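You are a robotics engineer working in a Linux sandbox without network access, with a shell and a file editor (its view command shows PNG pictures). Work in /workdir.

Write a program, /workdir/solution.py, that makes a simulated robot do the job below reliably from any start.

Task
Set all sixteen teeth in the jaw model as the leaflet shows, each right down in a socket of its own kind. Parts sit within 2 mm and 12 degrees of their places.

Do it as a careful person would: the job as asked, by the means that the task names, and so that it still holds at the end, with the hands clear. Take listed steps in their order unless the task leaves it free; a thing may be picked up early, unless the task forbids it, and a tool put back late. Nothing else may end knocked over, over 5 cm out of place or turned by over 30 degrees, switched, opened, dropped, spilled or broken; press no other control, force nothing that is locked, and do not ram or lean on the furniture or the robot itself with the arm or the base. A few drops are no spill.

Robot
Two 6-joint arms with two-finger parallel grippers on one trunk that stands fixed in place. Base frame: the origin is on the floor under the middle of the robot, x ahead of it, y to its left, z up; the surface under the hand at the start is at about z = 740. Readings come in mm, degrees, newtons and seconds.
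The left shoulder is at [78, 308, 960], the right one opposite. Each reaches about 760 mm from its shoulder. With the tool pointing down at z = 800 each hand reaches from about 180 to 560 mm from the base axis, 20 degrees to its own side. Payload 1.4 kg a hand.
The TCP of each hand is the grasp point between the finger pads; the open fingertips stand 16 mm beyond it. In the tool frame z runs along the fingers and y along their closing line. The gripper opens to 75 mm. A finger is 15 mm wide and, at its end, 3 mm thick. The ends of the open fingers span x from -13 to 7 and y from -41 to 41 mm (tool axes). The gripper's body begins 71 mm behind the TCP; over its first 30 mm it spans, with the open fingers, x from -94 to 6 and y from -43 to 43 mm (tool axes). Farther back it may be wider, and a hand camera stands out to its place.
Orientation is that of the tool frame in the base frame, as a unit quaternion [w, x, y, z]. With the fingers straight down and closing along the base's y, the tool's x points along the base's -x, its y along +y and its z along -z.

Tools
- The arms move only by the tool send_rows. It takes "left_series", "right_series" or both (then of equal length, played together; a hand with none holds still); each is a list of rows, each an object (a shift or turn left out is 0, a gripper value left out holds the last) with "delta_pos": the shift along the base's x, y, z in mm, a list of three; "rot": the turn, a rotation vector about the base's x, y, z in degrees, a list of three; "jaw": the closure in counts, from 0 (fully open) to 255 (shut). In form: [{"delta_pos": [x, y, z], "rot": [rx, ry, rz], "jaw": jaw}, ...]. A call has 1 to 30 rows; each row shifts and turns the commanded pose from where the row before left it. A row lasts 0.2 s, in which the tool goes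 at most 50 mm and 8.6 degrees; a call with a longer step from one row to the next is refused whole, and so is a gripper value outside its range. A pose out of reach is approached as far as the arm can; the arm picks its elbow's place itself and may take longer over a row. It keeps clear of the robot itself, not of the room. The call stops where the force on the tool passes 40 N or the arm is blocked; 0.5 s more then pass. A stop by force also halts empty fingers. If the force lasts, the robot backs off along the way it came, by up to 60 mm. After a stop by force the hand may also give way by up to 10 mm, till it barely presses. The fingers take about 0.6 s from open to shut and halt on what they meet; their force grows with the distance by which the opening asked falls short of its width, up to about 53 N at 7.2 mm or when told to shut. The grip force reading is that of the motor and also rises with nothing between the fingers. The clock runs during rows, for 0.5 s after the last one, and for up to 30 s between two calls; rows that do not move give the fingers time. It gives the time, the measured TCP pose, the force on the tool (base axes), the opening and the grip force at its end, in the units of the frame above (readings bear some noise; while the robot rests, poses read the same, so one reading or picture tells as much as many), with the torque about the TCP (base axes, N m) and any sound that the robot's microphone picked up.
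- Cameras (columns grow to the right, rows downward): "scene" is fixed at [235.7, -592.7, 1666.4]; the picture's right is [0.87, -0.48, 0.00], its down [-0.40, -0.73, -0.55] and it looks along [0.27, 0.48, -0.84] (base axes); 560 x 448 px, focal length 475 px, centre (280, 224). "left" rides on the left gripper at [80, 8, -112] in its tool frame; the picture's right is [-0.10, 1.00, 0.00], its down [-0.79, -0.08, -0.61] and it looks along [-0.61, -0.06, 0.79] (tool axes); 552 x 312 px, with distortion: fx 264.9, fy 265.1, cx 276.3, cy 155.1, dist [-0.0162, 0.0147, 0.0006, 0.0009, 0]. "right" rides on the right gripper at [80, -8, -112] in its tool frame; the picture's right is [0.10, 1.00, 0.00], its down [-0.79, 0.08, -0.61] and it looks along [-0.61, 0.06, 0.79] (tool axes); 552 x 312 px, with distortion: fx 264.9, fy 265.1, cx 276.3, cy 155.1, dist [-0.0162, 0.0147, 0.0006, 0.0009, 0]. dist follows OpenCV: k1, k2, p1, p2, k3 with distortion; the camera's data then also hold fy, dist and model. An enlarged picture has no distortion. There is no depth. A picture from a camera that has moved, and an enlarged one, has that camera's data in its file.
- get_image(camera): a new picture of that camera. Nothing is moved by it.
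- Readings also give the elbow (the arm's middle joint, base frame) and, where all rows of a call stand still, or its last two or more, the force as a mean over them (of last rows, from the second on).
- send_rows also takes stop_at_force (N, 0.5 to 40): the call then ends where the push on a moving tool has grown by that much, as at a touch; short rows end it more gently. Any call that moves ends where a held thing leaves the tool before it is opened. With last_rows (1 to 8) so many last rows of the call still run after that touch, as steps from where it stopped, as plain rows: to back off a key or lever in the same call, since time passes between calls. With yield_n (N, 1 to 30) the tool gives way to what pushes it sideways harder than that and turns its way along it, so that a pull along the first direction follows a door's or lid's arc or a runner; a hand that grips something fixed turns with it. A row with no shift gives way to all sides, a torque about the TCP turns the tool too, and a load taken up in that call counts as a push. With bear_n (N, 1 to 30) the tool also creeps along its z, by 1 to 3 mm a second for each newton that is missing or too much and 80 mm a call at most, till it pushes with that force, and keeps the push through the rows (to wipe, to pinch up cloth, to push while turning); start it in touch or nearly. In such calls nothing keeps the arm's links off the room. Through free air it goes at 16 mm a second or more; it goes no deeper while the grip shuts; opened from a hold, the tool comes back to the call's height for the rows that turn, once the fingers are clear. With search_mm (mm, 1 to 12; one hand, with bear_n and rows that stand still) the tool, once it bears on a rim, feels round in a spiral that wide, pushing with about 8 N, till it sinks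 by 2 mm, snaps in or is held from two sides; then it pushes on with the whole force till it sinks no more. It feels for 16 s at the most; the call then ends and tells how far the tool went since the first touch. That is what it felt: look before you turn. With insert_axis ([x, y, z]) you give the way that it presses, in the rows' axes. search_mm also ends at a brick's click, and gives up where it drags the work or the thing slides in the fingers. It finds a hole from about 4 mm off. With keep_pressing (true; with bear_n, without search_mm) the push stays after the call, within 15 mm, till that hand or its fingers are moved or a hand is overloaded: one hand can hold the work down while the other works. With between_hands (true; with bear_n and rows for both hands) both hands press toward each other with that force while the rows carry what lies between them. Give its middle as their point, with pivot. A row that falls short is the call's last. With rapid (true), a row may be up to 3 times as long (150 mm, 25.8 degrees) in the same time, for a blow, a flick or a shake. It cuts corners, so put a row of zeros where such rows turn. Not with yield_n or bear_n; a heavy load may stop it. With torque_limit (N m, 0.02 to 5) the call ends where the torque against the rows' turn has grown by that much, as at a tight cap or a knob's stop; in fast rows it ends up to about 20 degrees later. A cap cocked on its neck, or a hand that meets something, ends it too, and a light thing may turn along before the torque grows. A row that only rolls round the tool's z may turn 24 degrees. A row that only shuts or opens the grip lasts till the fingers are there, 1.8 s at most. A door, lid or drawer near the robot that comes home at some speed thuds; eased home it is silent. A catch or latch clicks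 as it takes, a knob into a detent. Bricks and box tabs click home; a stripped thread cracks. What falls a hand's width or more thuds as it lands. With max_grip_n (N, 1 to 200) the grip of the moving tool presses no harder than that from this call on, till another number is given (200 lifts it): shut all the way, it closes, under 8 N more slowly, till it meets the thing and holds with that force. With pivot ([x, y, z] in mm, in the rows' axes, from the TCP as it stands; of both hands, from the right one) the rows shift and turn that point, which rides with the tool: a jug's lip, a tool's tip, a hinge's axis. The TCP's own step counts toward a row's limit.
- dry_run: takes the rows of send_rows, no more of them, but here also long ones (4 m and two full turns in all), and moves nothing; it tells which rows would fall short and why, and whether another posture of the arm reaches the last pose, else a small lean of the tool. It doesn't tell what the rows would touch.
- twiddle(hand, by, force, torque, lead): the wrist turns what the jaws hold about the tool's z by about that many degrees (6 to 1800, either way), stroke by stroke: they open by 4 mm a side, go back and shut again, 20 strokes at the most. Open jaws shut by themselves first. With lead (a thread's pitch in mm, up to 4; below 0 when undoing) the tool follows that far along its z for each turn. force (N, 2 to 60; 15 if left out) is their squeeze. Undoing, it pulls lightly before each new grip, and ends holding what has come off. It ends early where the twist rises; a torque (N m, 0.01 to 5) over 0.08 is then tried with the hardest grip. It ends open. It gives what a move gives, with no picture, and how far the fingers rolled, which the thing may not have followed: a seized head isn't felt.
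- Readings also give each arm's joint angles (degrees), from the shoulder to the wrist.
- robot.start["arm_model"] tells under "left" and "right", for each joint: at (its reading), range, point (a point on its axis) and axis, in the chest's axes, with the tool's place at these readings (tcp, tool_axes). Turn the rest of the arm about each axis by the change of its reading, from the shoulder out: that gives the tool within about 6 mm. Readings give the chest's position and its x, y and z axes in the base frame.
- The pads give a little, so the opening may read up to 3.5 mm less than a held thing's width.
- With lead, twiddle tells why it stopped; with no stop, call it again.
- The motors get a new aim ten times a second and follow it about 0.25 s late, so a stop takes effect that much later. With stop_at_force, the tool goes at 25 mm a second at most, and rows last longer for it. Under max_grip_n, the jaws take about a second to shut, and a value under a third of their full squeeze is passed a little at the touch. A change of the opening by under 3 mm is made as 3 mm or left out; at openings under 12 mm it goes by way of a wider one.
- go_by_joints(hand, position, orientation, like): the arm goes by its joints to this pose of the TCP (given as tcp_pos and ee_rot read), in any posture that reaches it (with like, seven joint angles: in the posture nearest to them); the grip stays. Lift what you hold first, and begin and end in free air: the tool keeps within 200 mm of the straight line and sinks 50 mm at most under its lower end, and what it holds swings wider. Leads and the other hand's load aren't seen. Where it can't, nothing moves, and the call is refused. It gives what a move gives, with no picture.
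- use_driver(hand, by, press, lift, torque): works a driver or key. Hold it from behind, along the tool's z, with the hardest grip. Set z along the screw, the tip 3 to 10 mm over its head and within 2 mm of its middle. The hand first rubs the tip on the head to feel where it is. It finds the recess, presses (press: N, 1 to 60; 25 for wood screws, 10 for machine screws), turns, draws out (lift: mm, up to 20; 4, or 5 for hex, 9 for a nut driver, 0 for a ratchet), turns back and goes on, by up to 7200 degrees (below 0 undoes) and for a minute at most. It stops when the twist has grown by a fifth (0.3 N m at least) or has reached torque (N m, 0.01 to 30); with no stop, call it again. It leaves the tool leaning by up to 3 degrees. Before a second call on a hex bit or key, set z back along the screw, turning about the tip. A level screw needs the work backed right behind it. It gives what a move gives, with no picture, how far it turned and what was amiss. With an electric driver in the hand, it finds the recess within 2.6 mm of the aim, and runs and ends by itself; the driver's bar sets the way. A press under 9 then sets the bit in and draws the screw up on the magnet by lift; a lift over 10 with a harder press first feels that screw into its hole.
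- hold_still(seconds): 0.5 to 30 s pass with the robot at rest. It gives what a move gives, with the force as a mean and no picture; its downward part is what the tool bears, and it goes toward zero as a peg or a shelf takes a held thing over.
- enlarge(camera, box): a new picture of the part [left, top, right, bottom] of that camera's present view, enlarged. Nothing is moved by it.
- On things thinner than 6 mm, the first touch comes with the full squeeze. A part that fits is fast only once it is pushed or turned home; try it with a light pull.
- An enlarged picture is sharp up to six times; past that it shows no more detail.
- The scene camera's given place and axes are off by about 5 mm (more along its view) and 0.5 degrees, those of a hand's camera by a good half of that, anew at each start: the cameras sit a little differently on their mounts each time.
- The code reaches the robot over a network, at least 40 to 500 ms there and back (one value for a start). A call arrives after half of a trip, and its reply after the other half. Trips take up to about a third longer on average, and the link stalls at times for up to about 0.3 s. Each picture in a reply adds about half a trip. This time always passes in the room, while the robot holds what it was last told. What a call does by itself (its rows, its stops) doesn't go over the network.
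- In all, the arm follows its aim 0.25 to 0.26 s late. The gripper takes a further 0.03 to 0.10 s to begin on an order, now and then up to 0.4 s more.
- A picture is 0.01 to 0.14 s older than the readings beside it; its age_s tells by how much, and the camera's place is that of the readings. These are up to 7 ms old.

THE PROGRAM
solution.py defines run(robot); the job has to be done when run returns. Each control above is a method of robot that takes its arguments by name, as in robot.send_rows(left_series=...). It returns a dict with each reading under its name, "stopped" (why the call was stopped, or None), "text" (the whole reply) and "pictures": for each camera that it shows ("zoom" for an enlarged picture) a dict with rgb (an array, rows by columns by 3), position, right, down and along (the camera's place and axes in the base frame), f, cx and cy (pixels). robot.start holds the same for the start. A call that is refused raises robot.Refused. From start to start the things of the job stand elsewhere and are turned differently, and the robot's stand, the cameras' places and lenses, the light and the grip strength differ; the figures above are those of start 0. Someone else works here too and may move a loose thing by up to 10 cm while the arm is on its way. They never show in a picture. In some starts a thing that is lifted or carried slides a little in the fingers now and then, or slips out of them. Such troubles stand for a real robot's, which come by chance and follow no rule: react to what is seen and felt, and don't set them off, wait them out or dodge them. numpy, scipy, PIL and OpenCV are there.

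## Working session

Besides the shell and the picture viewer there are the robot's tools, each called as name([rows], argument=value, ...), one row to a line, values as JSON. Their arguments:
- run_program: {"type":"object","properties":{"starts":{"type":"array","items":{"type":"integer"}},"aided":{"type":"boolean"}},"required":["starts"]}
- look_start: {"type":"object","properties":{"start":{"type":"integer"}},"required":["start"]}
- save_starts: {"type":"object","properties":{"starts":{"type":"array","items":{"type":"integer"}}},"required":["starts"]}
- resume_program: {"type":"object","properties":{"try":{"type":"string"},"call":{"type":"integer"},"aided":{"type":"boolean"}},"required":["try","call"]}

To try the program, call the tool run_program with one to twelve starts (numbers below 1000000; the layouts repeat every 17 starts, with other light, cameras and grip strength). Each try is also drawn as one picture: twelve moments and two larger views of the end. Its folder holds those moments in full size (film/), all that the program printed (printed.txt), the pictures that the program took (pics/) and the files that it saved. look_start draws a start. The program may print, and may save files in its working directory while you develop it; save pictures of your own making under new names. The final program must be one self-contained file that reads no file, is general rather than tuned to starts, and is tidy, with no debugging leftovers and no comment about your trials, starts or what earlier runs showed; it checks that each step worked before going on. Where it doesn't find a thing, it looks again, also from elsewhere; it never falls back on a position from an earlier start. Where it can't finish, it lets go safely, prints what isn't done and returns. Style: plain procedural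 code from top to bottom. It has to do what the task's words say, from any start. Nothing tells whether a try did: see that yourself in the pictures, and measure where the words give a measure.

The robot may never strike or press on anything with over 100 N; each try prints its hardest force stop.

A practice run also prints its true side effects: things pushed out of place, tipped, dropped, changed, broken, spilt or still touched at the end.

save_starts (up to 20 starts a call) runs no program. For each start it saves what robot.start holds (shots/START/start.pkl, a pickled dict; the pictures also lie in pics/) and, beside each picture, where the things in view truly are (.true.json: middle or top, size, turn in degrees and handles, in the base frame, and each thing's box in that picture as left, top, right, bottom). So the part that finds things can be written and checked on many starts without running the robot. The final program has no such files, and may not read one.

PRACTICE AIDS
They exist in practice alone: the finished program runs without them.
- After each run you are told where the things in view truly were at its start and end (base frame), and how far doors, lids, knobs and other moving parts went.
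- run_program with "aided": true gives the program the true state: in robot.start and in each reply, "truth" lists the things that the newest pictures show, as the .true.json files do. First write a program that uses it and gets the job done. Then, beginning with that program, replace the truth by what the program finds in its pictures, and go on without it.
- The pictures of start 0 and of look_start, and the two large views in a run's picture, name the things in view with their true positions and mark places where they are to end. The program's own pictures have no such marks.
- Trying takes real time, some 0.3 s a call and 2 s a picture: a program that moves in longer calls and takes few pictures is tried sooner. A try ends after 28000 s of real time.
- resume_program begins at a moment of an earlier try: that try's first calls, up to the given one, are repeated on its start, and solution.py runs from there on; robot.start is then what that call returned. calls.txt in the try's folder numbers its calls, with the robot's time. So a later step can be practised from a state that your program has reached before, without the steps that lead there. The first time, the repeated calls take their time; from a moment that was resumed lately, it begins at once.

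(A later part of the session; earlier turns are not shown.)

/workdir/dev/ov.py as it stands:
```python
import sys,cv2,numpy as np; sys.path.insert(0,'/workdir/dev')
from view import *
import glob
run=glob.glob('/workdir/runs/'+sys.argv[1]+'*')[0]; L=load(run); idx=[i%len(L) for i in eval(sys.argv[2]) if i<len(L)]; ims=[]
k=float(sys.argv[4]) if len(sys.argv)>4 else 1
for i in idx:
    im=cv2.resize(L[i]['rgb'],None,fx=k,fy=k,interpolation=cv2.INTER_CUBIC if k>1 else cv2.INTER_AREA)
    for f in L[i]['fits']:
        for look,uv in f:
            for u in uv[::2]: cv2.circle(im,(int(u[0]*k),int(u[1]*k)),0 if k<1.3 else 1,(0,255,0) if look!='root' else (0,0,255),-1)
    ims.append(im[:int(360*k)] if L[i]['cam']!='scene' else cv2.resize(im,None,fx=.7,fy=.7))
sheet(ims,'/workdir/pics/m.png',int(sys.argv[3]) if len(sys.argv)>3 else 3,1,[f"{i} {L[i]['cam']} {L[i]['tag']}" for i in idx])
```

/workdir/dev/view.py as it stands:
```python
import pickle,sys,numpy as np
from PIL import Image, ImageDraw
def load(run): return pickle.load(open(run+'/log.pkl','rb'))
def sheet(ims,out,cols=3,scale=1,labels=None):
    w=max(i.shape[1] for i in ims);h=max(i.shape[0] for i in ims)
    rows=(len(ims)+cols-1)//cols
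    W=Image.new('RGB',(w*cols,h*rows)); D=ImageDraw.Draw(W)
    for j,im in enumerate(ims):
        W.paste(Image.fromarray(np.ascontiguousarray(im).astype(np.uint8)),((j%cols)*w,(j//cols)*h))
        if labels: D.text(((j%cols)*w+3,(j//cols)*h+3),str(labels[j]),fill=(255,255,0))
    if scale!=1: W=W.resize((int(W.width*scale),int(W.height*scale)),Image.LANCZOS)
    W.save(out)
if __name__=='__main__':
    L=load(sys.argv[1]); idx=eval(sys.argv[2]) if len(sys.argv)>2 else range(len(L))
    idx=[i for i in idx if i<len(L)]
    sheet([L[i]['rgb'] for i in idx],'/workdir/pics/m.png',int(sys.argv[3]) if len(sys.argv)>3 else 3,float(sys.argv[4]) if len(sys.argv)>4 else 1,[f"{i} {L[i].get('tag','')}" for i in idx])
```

```bash
cd /workdir && grep -v "^      steer" runs/018_start0/trace.txt | cut -c1-210 | awk '/WILL DROP/{c++} c>=3' | head -120
```

```text
WILL DROP after 16
PICK call 208 t 425.3 left tray 2#29:mol -> jaw#6:mol grip rot [-156.2     7.28   55.31] open 41 cost 5.5 seat [626.66 262.9  775.74] axis [0. 0. 1.] -> [638.77   7.44 801.31]
   pic 61 refresh share 0.73/266 att  tray 2 moved [4.74 2.55 0.85]
   pic 62 refresh share 0.72/270 att  tray 2 moved [-0.18 -0.29 -0.3 ]
   pic 63 see_held share 0.57/112 att  held moved [-0.27 -0.13  0.01] x [-0.22 -0.09  0.07 -1.14  1.89 -0.22]
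  PLACE cost [5.73] at [0. 0. 4.] rot [  0.  -0. 180.] gap 30.8
   STOP stopped in row 1: the held thing left the tool time: 452.3 left_tcp_pos: [567.3, 98.4, 950.6] left_ee_rot: [0.31, -0.303, 0.9, -0.045] left_wrist_force: [-6.3, 2.1, -2.4] left_mean force: [1.2, -0.41, -
  TROUBLE in insert: the tooth slipped from the fingers (call 221)
  BACK_OFF [0.0s call 222] 
   pic 64 refresh share 0.94/505 att  tray 2 moved [-1.98 -2.77 -1.4 ]
   loose pics [64] guesses 19 share 0.69 [526.79  83.18 752.01] root 27.7 [0.7s]
   pic 65 refresh share 0.95/393 att  tray 2 moved [0.36 0.55 0.35]
   loose pics [65] guesses 18 share 0.36 [526.64  79.18 749.8 ] root 27.7 [0.6s]
   pic 66 refresh share 0.90/447 att  tray 2 moved [ 0.23 -0.85 -0.91]
   loose pics [66] guesses 24 share 0.36 [547.04  -8.81 798.73] root 0 [0.9s]
   loose pics [65, 66] guesses 12 share 0.72 [521.54  87.44 761.98] root 27.7 [0.9s]
  MEASURE_TOOTH [2.9s call 229] True at [526.79  83.18 752.01] -> [522.39  87.63 760.63] axis [ 0.28  0.93 -0.25] loose True
  FIND_TOOTH [3.8s call 229] True
  PLAN [1.2s call 229] 
PICK call 229 t 468.3 left loose(root 27.7) -> None grip rot [-103.73    9.84  132.93] open 44 cost 0.4 seat [522.39  87.63 760.63] axis [ 0.28  0.93 -0.25] -> None
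  BACK_OFF [0.0s call 234] 
   pic 68 refresh share 0.94/513 att  tray 2 moved [-0.79  1.35  0.26]
   loose pics [68] guesses 27 share 0.64 [525.9   85.44 753.02] root 27.7 [0.9s]
   pic 69 refresh share 0.94/375 att  tray 2 moved [ 0.2  -0.15  0.19]
   loose pics [69] guesses 18 share 0.36 [571.09   0.04 799.03] root 0 [0.6s]
   pic 70 refresh share 0.89/451 att  tray 2 moved [ 0.96 -0.53 -0.2 ]
   loose pics [70] guesses 21 share 0.42 [527.71  90.67 752.61] root 27.7 [0.8s]
   loose pics [69, 70] guesses 12 share 0.70 [521.3   88.33 761.37] root 27.7 [0.9s]
  MEASURE_TOOTH [2.9s call 241] True at [525.9   85.44 753.02] -> [524.27  89.2  756.91] axis [ 0.25  0.96 -0.16] loose True
  FIND_TOOTH [4.0s call 241] True
  PLAN [1.2s call 241] 
PICK call 241 t 499.6 left loose(root 27.7) -> None grip rot [ 58.57  52.31 -81.88] open 44 cost 0.2 seat [524.27  89.2  756.91] axis [ 0.25  0.96 -0.16] -> None
  BACK_OFF [0.0s call 246] 
   pic 72 refresh share 0.94/517 att  tray 2 moved [-1.67  1.48 -0.22]
   loose pics [72] guesses 21 share 0.74 [527.    84.85 750.05] root 27.7 [0.8s]
   pic 73 refresh share 0.93/376 att  tray 2 moved [-0.52  0.1   0.05]
   loose pics [73] guesses 18 share 0.46 [519.83  87.32 757.48] root 27.7 [0.7s]
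   pic 74 refresh share 0.89/451 att  tray 2 moved [ 1.7  -1.01 -0.05]
   loose pics [74] guesses 21 share 0.40 [528.57  92.78 749.3 ] root 27.7 [0.8s]
   loose pics [73, 74] guesses 12 share 0.69 [520.51  89.04 760.55] root 27.7 [0.9s]
  MEASURE_TOOTH [3.0s call 253] True at [527.    84.85 750.05] -> [520.59  89.05 760.43] axis [ 0.27  0.93 -0.24] loose True
  FIND_TOOTH [4.0s call 253] True
  PLAN [1.2s call 253] 
PICK call 253 t 530.8 left loose(root 27.7) -> None grip rot [-104.06   10.16  132.97] open 44 cost 0.5 seat [520.59  89.05 760.43] axis [ 0.27  0.93 -0.24] -> None
  BACK_OFF [0.0s call 258] 
   pic 76 refresh share 0.94/514 att  tray 2 moved [-0.71  1.04  0.33]
   loose pics [76] guesses 27 share 0.71 [526.11  85.93 748.03] root 27.7 [0.9s]
   pic 77 refresh share 0.94/380 att  tray 2 moved [ 0.91 -0.32 -0.13]
   loose pics [77] guesses 18 share 0.46 [520.79  84.4  754.55] root 27.7 [0.7s]
   pic 78 refresh share 0.88/441 att  tray 2 moved [-0.03 -0.52 -0.12]
   loose pics [78] guesses 18 share 0.36 [530.86  93.11 748.5 ] root 27.7 [0.7s]
   loose pics [77, 78] guesses 12 share 0.70 [518.54  89.74 762.52] root 27.7 [0.9s]
  MEASURE_TOOTH [2.8s call 265] True at [526.11  85.93 748.03] -> [519.68  89.97 760.81] axis [ 0.28  0.93 -0.24] loose True
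  FIND_TOOTH [3.9s call 265] True
  PLAN [1.2s call 265] 
PICK call 265 t 562.0 left loose(root 27.7) -> None grip rot [-102.85   11.66  131.25] open 44 cost 0.4 seat [519.68  89.97 760.81] axis [ 0.28  0.93 -0.24] -> None
  BACK_OFF [0.0s call 270] 
   pic 80 refresh share 0.94/514 att  tray 2 moved [-0.57  0.98  0.32]
   loose pics [80] guesses 22 share 0.65 [523.63  87.51 752.17] root 27.7 [0.8s]
   pic 81 refresh share 0.95/379 att  tray 2 moved [0.2  0.02 0.29]
   loose pics [81] guesses 18 share 0.34 [522.6   83.44 749.98] root 27.7 [0.6s]
   pic 82 refresh share 0.90/469 att  tray 2 moved [ 0.56 -0.9  -0.77]
   loose pics [82] guesses 18 share 0.44 [526.98  93.22 750.86] root 27.7 [0.6s]
   loose pics [81, 82] guesses 12 share 0.70 [518.98  90.14 761.26] root 27.7 [0.9s]
  MEASURE_TOOTH [2.7s call 277] True at [523.63  87.51 752.17] -> [521.99  91.13 756.94] axis [ 0.23  0.96 -0.16] loose True
  FIND_TOOTH [3.6s call 277] True
  PLAN [1.2s call 277] 
PICK call 277 t 593.5 left loose(root 27.7) -> None grip rot [ 59.44  51.12 -82.36] open 44 cost 0.2 seat [521.99  91.13 756.94] axis [ 0.23  0.96 -0.16] -> None
  BACK_OFF [0.0s call 282] 
   pic 84 refresh share 0.93/517 att  tray 2 moved [-0.99  1.87  0.14]
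   loose pics [84] guesses 24 share 0.52 [519.02  89.49 759.27] root 27.7 [0.8s]
   pic 85 refresh share 0.92/276 att  jaw moved [ 0.53  1.47 -0.71]
   loose pics [85] guesses 27 share 0.57 [ 512.71 -111.1   803.26] root 0 [0.9s]
   pic 86 refresh share 0.89/478 att  jaw moved [ 0.71 -0.99 -1.39]
   loose pics [86] guesses 13 share 0.35 [ 550.74 -140.1   817.13] root 16 [0.5s]
   pic 87 refresh share 0.87/558 att  jaw moved [-0.47 -0.81  0.39]
   loose pics [87] guesses 12 share 0.43 [488.68  -6.28 812.75] root 27.7 [0.4s]
   loose pics [86, 87] guesses 8 share 0.20 [467.48 -89.01 785.94] root 27.7 [0.6s]
  MEASURE_TOOTH [2.1s call 294] False at [ 512.71 -111.1   803.26] -> 
   pic 88 refresh share 0.86/484 att  jaw moved [ 0.41  0.62 -0.01]
   loose pics [88] guesses 22 share 0.35 [ 689.95 -169.98  766.12] root 27.7 [0.8s]
   pic 89 refresh share 0.88/424 att  jaw moved [ 0.28 -0.18  0.3 ]
   loose pics [89] guesses 24 share 0.43 [683.53  17.15 822.01] root 27.7 [0.9s]
   pic 90 refresh share 0.96/383 att  tray 2 moved [ 0.75 -1.89 -1.4 ]
   loose pics [90] guesses 12 share 0.79 [522.59  85.39 751.97] root 27.7 [0.4s]
   pic 91 refresh share 0.95/380 att  tray 2 moved [0.51 1.06 0.5 ]
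   loose pics [91] guesses 18 share 0.64 [520.61  85.3  752.99] root 27.7 [0.6s]
   pic 92 refresh share 0.89/454 att  tray 2 moved [ 1.42 -0.6   0.03]
   loose pics [92] guesses 21 share 0.41 [525.22  93.28 751.4 ] root 27.7 [0.8s]
   loose pics [91, 92] guesses 12 share 0.71 [517.96  91.03 761.27] root 27.7 [0.9s]
  MEASURE_TOOTH [2.9s call 305] True at [522.59  85.39 751.97] -> [518.39  91.1  760.64] axis [ 0.27  0.93 -0.25] loose True
  FIND_TOOTH [9.7s call 305] True
  PLAN [1.2s call 305] 
PICK call 305 t 671.5 left loose(root 27.7) -> None grip rot [-103.04   11.23  132.07] open 44 cost 0.4 seat [518.39  91.1  760.64] axis [ 0.27  0.93 -0.25] -> None
  BACK_OFF [0.0s call 310] 
   pic 94 refresh share 0.92/510 att  tray 2 moved [-0.56  0.62  0.15]
   loose pics [94] guesses 27 share 0.72 [523.07  88.61 751.54] root 27.7 [1.1s]
   pic 95 refresh share 0.93/378 att  tray 2 moved [-0.28 -0.22 -0.14]
   loose pics [95] guesses 18 share 0.66 [520.07  85.75 752.13] root 27.7 [0.7s]
   pic 96 refresh share 0.90/447 att  tray 2 moved [ 0.67 -0.6   0.08]
   loose pics [96] guesses 21 share 0.46 [543.9   -2.92 797.5 ] root 0 [0.8s]
   loose pics [95, 96] guesses 12 share 0.69 [517.87  91.54 760.88] root 27.7 [0.9s]
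  MEASURE_TOOTH [3.1s call 317] True at [523.07  88.61 751.54] -> [520.94  92.43 756.65] axis [ 0.25  0.95 -0.17] loose True
  FIND_TOOTH [4.4s call 317] True
  PLAN [1.2s call 317] 
PICK call 317 t 703.1 left loose(root 27.7) -> None grip rot [ 54.09  54.5  -76.19] open 44 cost 0.3 seat [520.94  92.43 756.65] axis [ 0.25  0.95 -0.17] -> None
  BACK_OFF [0.0s call 322] 
   pic 98 refresh share 0.93/512 att  tray 2 moved [-1.43  2.    0.26]
   loose pics [98] guesses 24 share 0.71 [521.95  89.26 752.37] root 27.7 [0.9s]
   pic 99 refresh share 0.94/376 att  tray 2 moved [-0.45 -0.12 -0.58]
   loose pics [99] guesses 18 share 0.66 [519.8   86.22 752.15] root 27.7 [0.7s]
   pic 100 refresh share 0.88/443 att  tray 2 moved [ 1.72 -0.71 -0.31]
   loose pics [100] guesses 21 share 0.45 [524.72  95.   750.37] root 27.7 [0.8s]
   loose pics [99, 100] guesses 12 share 0.70 [517.82  91.93 759.91] root 27.7 [1.0s]
  MEASURE_TOOTH [3.1s call 329] True at [521.95  89.26 752.37] -> [519.27  92.46 757.95] axis [ 0.21  0.97 -0.13] loose True
  FIND_TOOTH [4.3s call 329] True
END 746.1 {'scene': [0.0, 0.0, 0.0, 0.0, 0.0, 0.0], 'tooth': [-8.0, 6.2, -4.0, -7.5, -16.2, 12.2], 'jaw': [496.2, -59.1, 801.1, -6.6], 'tray 1': [413.8, -355.4, 775.8, -72.6], 'tray 2': [586.5, 240.6, 774.9, -9
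SEATS [('inc', [497.4, -48.7, 801.1], 76), ('inc', [505.4, -29.4, 801.1], 57), ('can', [521.9, -13.3, 801.1], 31), ('pre', [544.5, -3.1, 801.1], 20), ('pre', [567.4, 3.9, 801.1], 13), ('mol', [597.5, 9.3, 801.1
```

```bash
cd /workdir && grep -v "^      steer" runs/018_start5/trace.txt | cut -c1-210 | awk '/STOP/{c++} c>=1' | head -60; echo ======; grep -v "^      steer" runs/018_start2/trace.txt | cut -c1-210 | awk '/STOP/{c++} c>=3' | head -70
```

```text
   STOP stopped in row 1: the held thing left the tool time: 225.4 left_tcp_pos: [172.2, 499.0, 1008.5] left_ee_rot: [-0.001, -0.501, 0.866, 0.002] left_wrist_force: [-0.3, -0.2, 0.6] left_mean force: [0.54, 0.
  TROUBLE in insert: the tooth slipped from the fingers (call 124)
  BACK_OFF [0.0s call 125] 
   pic 41 refresh share 0.92/344 att  jaw moved [-1.47  2.36 -1.57]
   loose pics [41] guesses 8 share 0.40 [516.39 -32.   748.64] root 27.7 [0.3s]
   pic 42 refresh share 0.93/449 att  jaw moved [ 0.4  -0.76  0.35]
   loose pics [42] guesses 10 share 0.49 [677.43 169.12 814.32] root 27.7 [0.4s]
   pic 43 refresh share 0.94/288 att  jaw moved [-0.9   0.02 -0.44]
   loose pics [43] guesses 4 share 0.51 [517.71 -29.45 748.38] root 27.7 [0.2s]
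   pic 44 refresh share 0.93/476 att  jaw moved [-0.36  0.17 -0.8 ]
   loose pics [44] guesses 15 share 0.61 [509.64 -55.5  757.51] root 27.7 [0.6s]
   pic 45 refresh share 0.91/516 att  jaw moved [ 0.93 -1.1  -0.16]
   loose pics [45] guesses 11 share 0.37 [519.83 -37.21 759.46] root 27.7 [0.4s]
   pic 46 refresh share 0.97/274 att  jaw moved [-0.98  1.07 -0.07]
   loose pics [46] guesses 12 share 0.35 [687.94 -37.51 815.41] root 27.7 [0.5s]
   loose pics [45, 46] guesses 12 share 0.45 [503.49 -40.93 774.47] root 27.7 [1.0s]
  MEASURE_TOOTH [2.5s call 143] False at [509.64 -55.5  757.51] -> 
   pic 47 refresh share 0.92/490 att  jaw moved [ 1.6  -0.56 -0.07]
   loose pics [47] guesses 12 share 0.30 [751.78  42.04 811.57] root 27.7 [0.5s]
   pic 48 refresh share 0.91/485 att  jaw moved [ 0.23 -0.18  0.03]
   loose pics [48] guesses 12 share 0.30 [507.35 -60.05 756.61] root 27.7 [0.5s]
   pic 49 refresh share 0.92/142 att  jaw moved [-0.87  0.56 -1.73]
   loose pics [49] guesses 6 share 0.33 [529.15 -29.19 749.98] root 27.7 [0.2s]
   pic 50 refresh share 0.93/536 att  jaw moved [-0.07  0.59 -0.79]
   loose pics [50] guesses 12 share 0.34 [503.85 -62.78 763.94] root 27.7 [0.4s]
   pic 51 refresh share 0.95/372 att  tray 2 moved [ 1.2  -0.14  1.82]
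   loose pics [51] guesses 6 share 0.35 [666.87 158.15 816.33] root 27.7 [0.2s]
   pic 52 refresh share 0.90/522 att  tray 2 moved [-0.62 -1.43 -0.8 ]
   loose pics [52] guesses 2 share 0.06 [686.57 -34.61 809.26] root 27.7 [0.1s]
   pic 53 refresh share 0.93/351 att  tray 1 moved [ 1.24  0.57 -0.11]
   loose pics [53] guesses 12 share 0.37 [510.62 -46.02 776.82] root 27.7 [0.5s]
   pic 54 refresh share 0.92/488 att  tray 1 moved [-0.31 -1.37 -0.2 ]
   loose pics [54] guesses 12 share 0.54 [498.48 -44.53 770.46] root 27.7 [0.4s]
   pic 55 refresh share 0.89/267 att  tray 2 moved [-0.19 -0.72 -0.02]
   loose pics [55] guesses 10 share 0.00  root  [0.3s]
   pic 56 refresh share 0.90/261 att  tray 1 moved [-0.17 -1.15 -0.94]
   loose pics [56] guesses 12 share 0.00  root  [0.4s]
   pic 57 refresh share 0.96/299 att  tray 2 moved [5.04 0.89 0.93]
   loose pics [57] guesses 0 share 0.00  root  [0.0s]
   pic 58 refresh share 0.88/572 att  tray 2 moved [-2.33 -0.72 -1.49]
   loose pics [58] guesses 2 share 0.00  root  [0.1s]
   pic 59 refresh share 0.90/448 att  tray 1 moved [-2.55  3.37  0.8 ]
   loose pics [59] guesses 0 share 0.00  root  [0.0s]
   pic 60 refresh share 0.90/462 att  tray 1 moved [ 0.33 -1.19 -0.79]
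   loose pics [60] guesses 8 share 0.35 [753.74 144.29 814.87] root 27.7 [0.3s]
   pic 61 refresh share 0.88/374 att  tray 2 moved [ 0.97 -0.13 -0.01]
   loose pics [61] guesses 0 share 0.00  root  [0.0s]
   pic 62 refresh share 0.94/244 att  tray 1 moved [-0.33 -0.85 -0.86]
   loose pics [62] guesses 6 share 0.42 [746.56 157.45 814.91] root 27.7 [0.2s]
  FIND_TOOTH [11.8s call 188] False
END 416.7 {'scene': [0.0, 0.0, 0.0, 0.0, 0.0, 0.0], 'tooth': [-0.1, 0.3, 0.2, 1.3, -0.4, -0.0], 'jaw': [488.9, 53.6, 801.9, 3.4], 'tray 1': [552.5, 375.8, 776.0, -62.8], 'tray 2': [523.6, -265.8, 776.1, -80.1],
SEATS [('inc', [488.2, 64.1, 801.9], 86), ('inc', [492.8, 84.5, 801.9], 67), ('can', [506.3, 103.2, 801.9], 41), ('pre', [526.7, 117.1, 801.9], 30), ('pre', [548.1, 128.0, 801.9], 23), ('mol', [576.7, 138.6, 80
======
   STOP stopped in row 1: the held thing left the tool time: 540.8 left_tcp_pos: [172.4, 500.3, 1010.7] left_ee_rot: [0.0, -0.502, 0.865, -0.001] left_wrist_force: [0.1, 0.5, 0.6] left_mean force: [0.59, 0.62, 
  TROUBLE in insert: the tooth slipped from the fingers (call 272)
  BACK_OFF [0.0s call 273] 
   pic 82 refresh share 0.84/367 att  jaw moved [-0.24  0.1  -0.9 ]
   loose pics [82] guesses 13 share 0.37 [694.49 136.75 817.18] root 27.7 [0.5s]
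   pic 83 refresh share 0.82/439 att  jaw moved [-0.09  0.52  0.3 ]
   loose pics [83] guesses 12 share 0.39 [710.53 -82.23 816.34] root 27.7 [0.4s]
   pic 84 refresh share 0.85/479 att  jaw moved [ 0.6   1.5  -1.47]
   loose pics [84] guesses 18 share 0.53 [584.95 -39.75 819.32] root 16 [0.7s]
   pic 85 refresh share 0.83/521 att  jaw moved [ 0.26 -1.17 -0.08]
   loose pics [85] guesses 15 share 0.34 [707.62 107.81 799.45] root 27.7 [0.5s]
   pic 86 refresh share 0.83/508 att  jaw moved [ 0.24 -0.3   1.34]
   loose pics [86] guesses 15 share 0.34 [724.19 -43.89 762.7 ] root 27.7 [0.5s]
   pic 87 refresh share 0.89/292 att  jaw moved [-1.21  0.34 -1.46]
   loose pics [87] guesses 8 share 0.37 [706.88 -77.9  823.16] root 27.7 [0.3s]
   pic 88 refresh share 0.98/251 att  tray 2 moved [-0.54  0.33  0.39]
   loose pics [88] guesses 12 share 0.45 [712.99 115.37 769.5 ] root 27.7 [0.4s]
   pic 89 refresh share 0.83/515 att  jaw moved [-0.54  0.69 -0.45]
   loose pics [89] guesses 12 share 0.38 [721.4  -45.48 763.1 ] root 27.7 [0.4s]
   pic 90 refresh share 0.95/568 att  tray 2 moved [-0.31 -2.28 -0.5 ]
   loose pics [90] guesses 6 share 0.14 [715.8  -90.33 813.98] root 27.7 [0.2s]
   pic 91 refresh share 0.73/109 att  jaw moved [0.33 1.07 0.06]
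   loose pics [91] guesses 10 share 0.49 [778.32 -77.07 806.45] root 27.7 [0.3s]
   pic 92 refresh share 0.97/341 att  tray 1 moved [ 0.66  0.16 -0.09]
   loose pics [92] guesses 12 share 0.30 [724.81 -43.88 765.78] root 27.7 [0.4s]
   pic 93 refresh share 0.94/515 att  tray 1 moved [ 0.74 -1.51 -1.32]
   loose pics [93] guesses 6 share 0.26 [694.2  169.8  808.38] root 27.7 [0.2s]
   pic 94 refresh share 0.92/319 att  tray 2 moved [ 0.   -0.91  0.04]
   loose pics [94] guesses 12 share 0.00  root  [0.4s]
   pic 95 refresh share 0.95/222 att  tray 1 moved [ 0.46 -0.18 -0.46]
   loose pics [95] guesses 2 share 0.00  root  [0.1s]
   pic 96 refresh share 1.00/202 att  tray 2 moved [3.   0.7  0.83]
   loose pics [96] guesses 2 share 0.21 [ 792.3  -102.05  812.49] root 27.7 [0.1s]
   pic 97 refresh share 0.95/562 att  tray 2 moved [ 1.57 -0.35 -1.22]
   loose pics [97] guesses 4 share 0.30 [787.72 -97.76 813.  ] root 27.7 [0.2s]
   pic 98 refresh share 0.93/397 att  tray 2 moved [-2.03 -0.92  0.12]
   loose pics [98] guesses 0 share 0.00  root  [0.0s]
   pic 99 refresh share 0.93/369 att  tray 1 moved [-1.88  1.35  1.34]
   loose pics [99] guesses 2 share 0.14 [688.98 138.95 820.59] root 27.7 [0.1s]
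   pic 100 refresh share 0.93/523 att  tray 1 moved [-0.41 -0.02  0.23]
   loose pics [100] guesses 4 share 0.00  root  [0.2s]
   pic 101 refresh share 0.89/292 att  tray 1 moved [ 0.23 -1.35 -1.16]
   loose pics [101] guesses 8 share 0.33 [756.6  148.2  819.11] root 27.7 [0.3s]
  FIND_TOOTH [9.8s call 329] False
END 717.8 {'scene': [0.0, 0.0, 0.0, 0.0, 0.0, 0.0], 'tooth': [0.4, 0.2, 1.0, 0.3, -0.3, -0.1], 'jaw': [518.3, 27.8, 801.6, 3.1], 'tray 1': [540.9, 326.1, 775.8, -79.9], 'tray 2': [496.1, -278.7, 776.3, -79.9], 
SEATS [('inc', [517.7, 38.2, 801.6], 86), ('inc', [522.3, 58.6, 801.6], 67), ('can', [535.9, 77.3, 801.6], 41), ('pre', [556.4, 91.1, 801.6], 30), ('pre', [577.8, 101.9, 801.6], 23), ('mol', [606.5, 112.4, 801.
```

```bash
cd /workdir && python3 dev/ov.py 018_start0 "[64,65,66,67,71,75]" 3 1 && cp pics/m.png pics/m0.png && python3 dev/ov.py 018_start5 "[41,43,44,45,46,54]" 3 1 && cp pics/m.png pics/m5.png && python3 dev/ov.py 018_start2 "[82,83,84,85,86,89]" 3 1 && cp pics/m.png pics/m2.png
```

```text
(no output)
```

View /workdir/pics/m0.png

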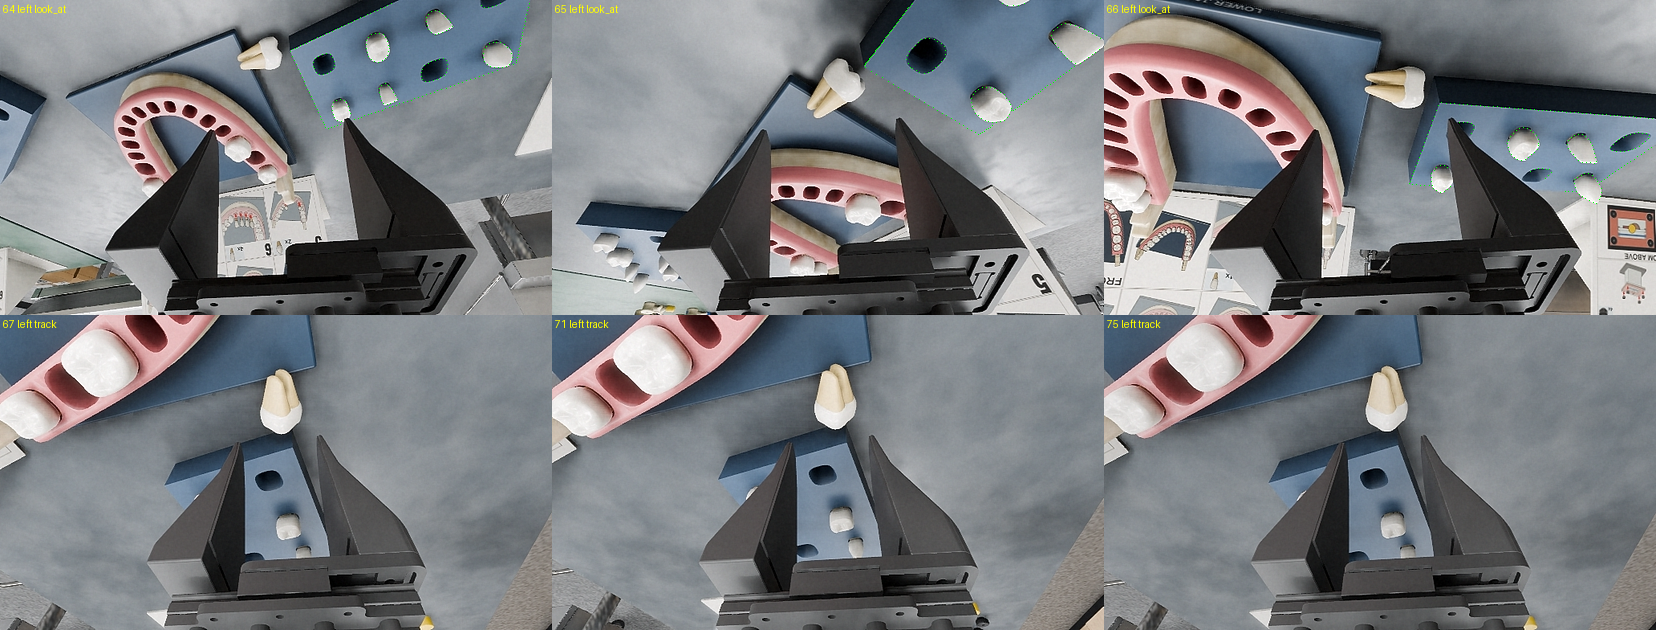

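View /workdir/pics/m5.png

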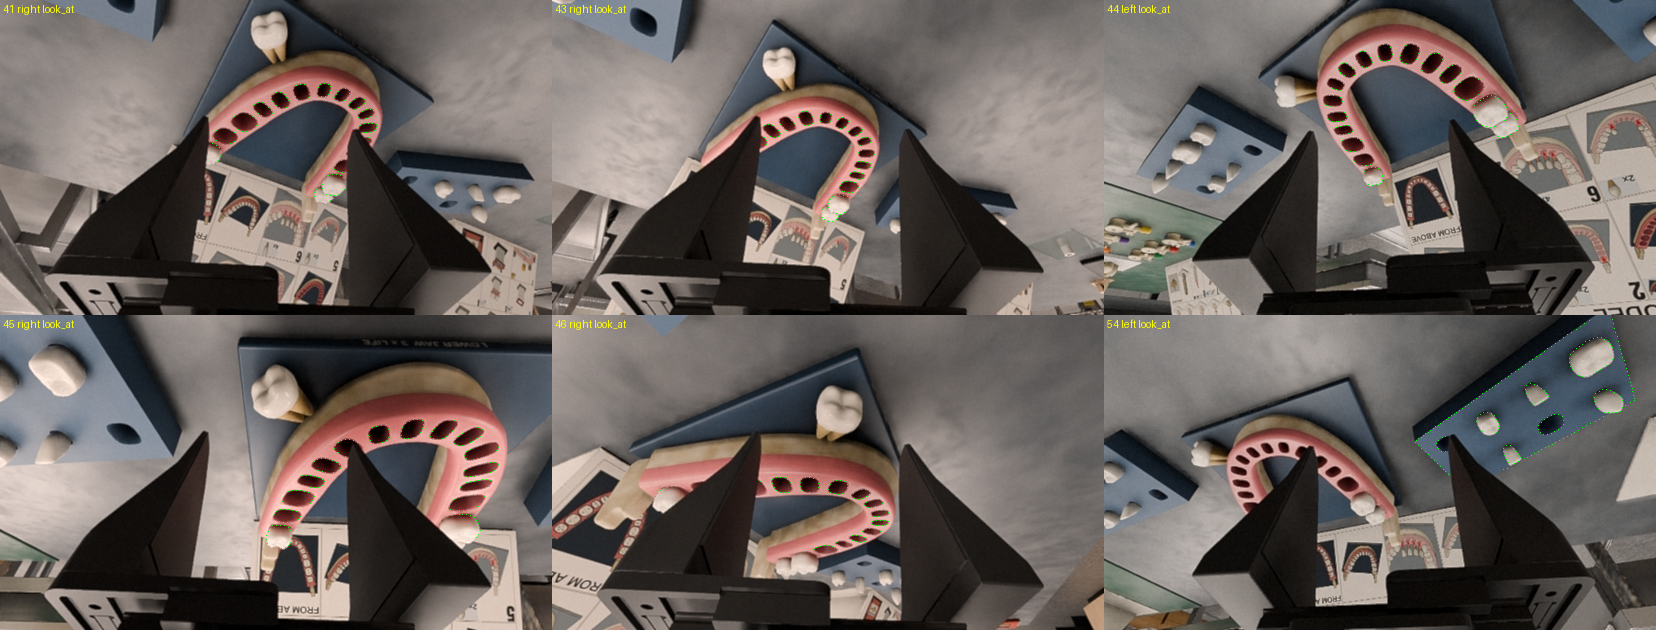

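View /workdir/pics/m2.png

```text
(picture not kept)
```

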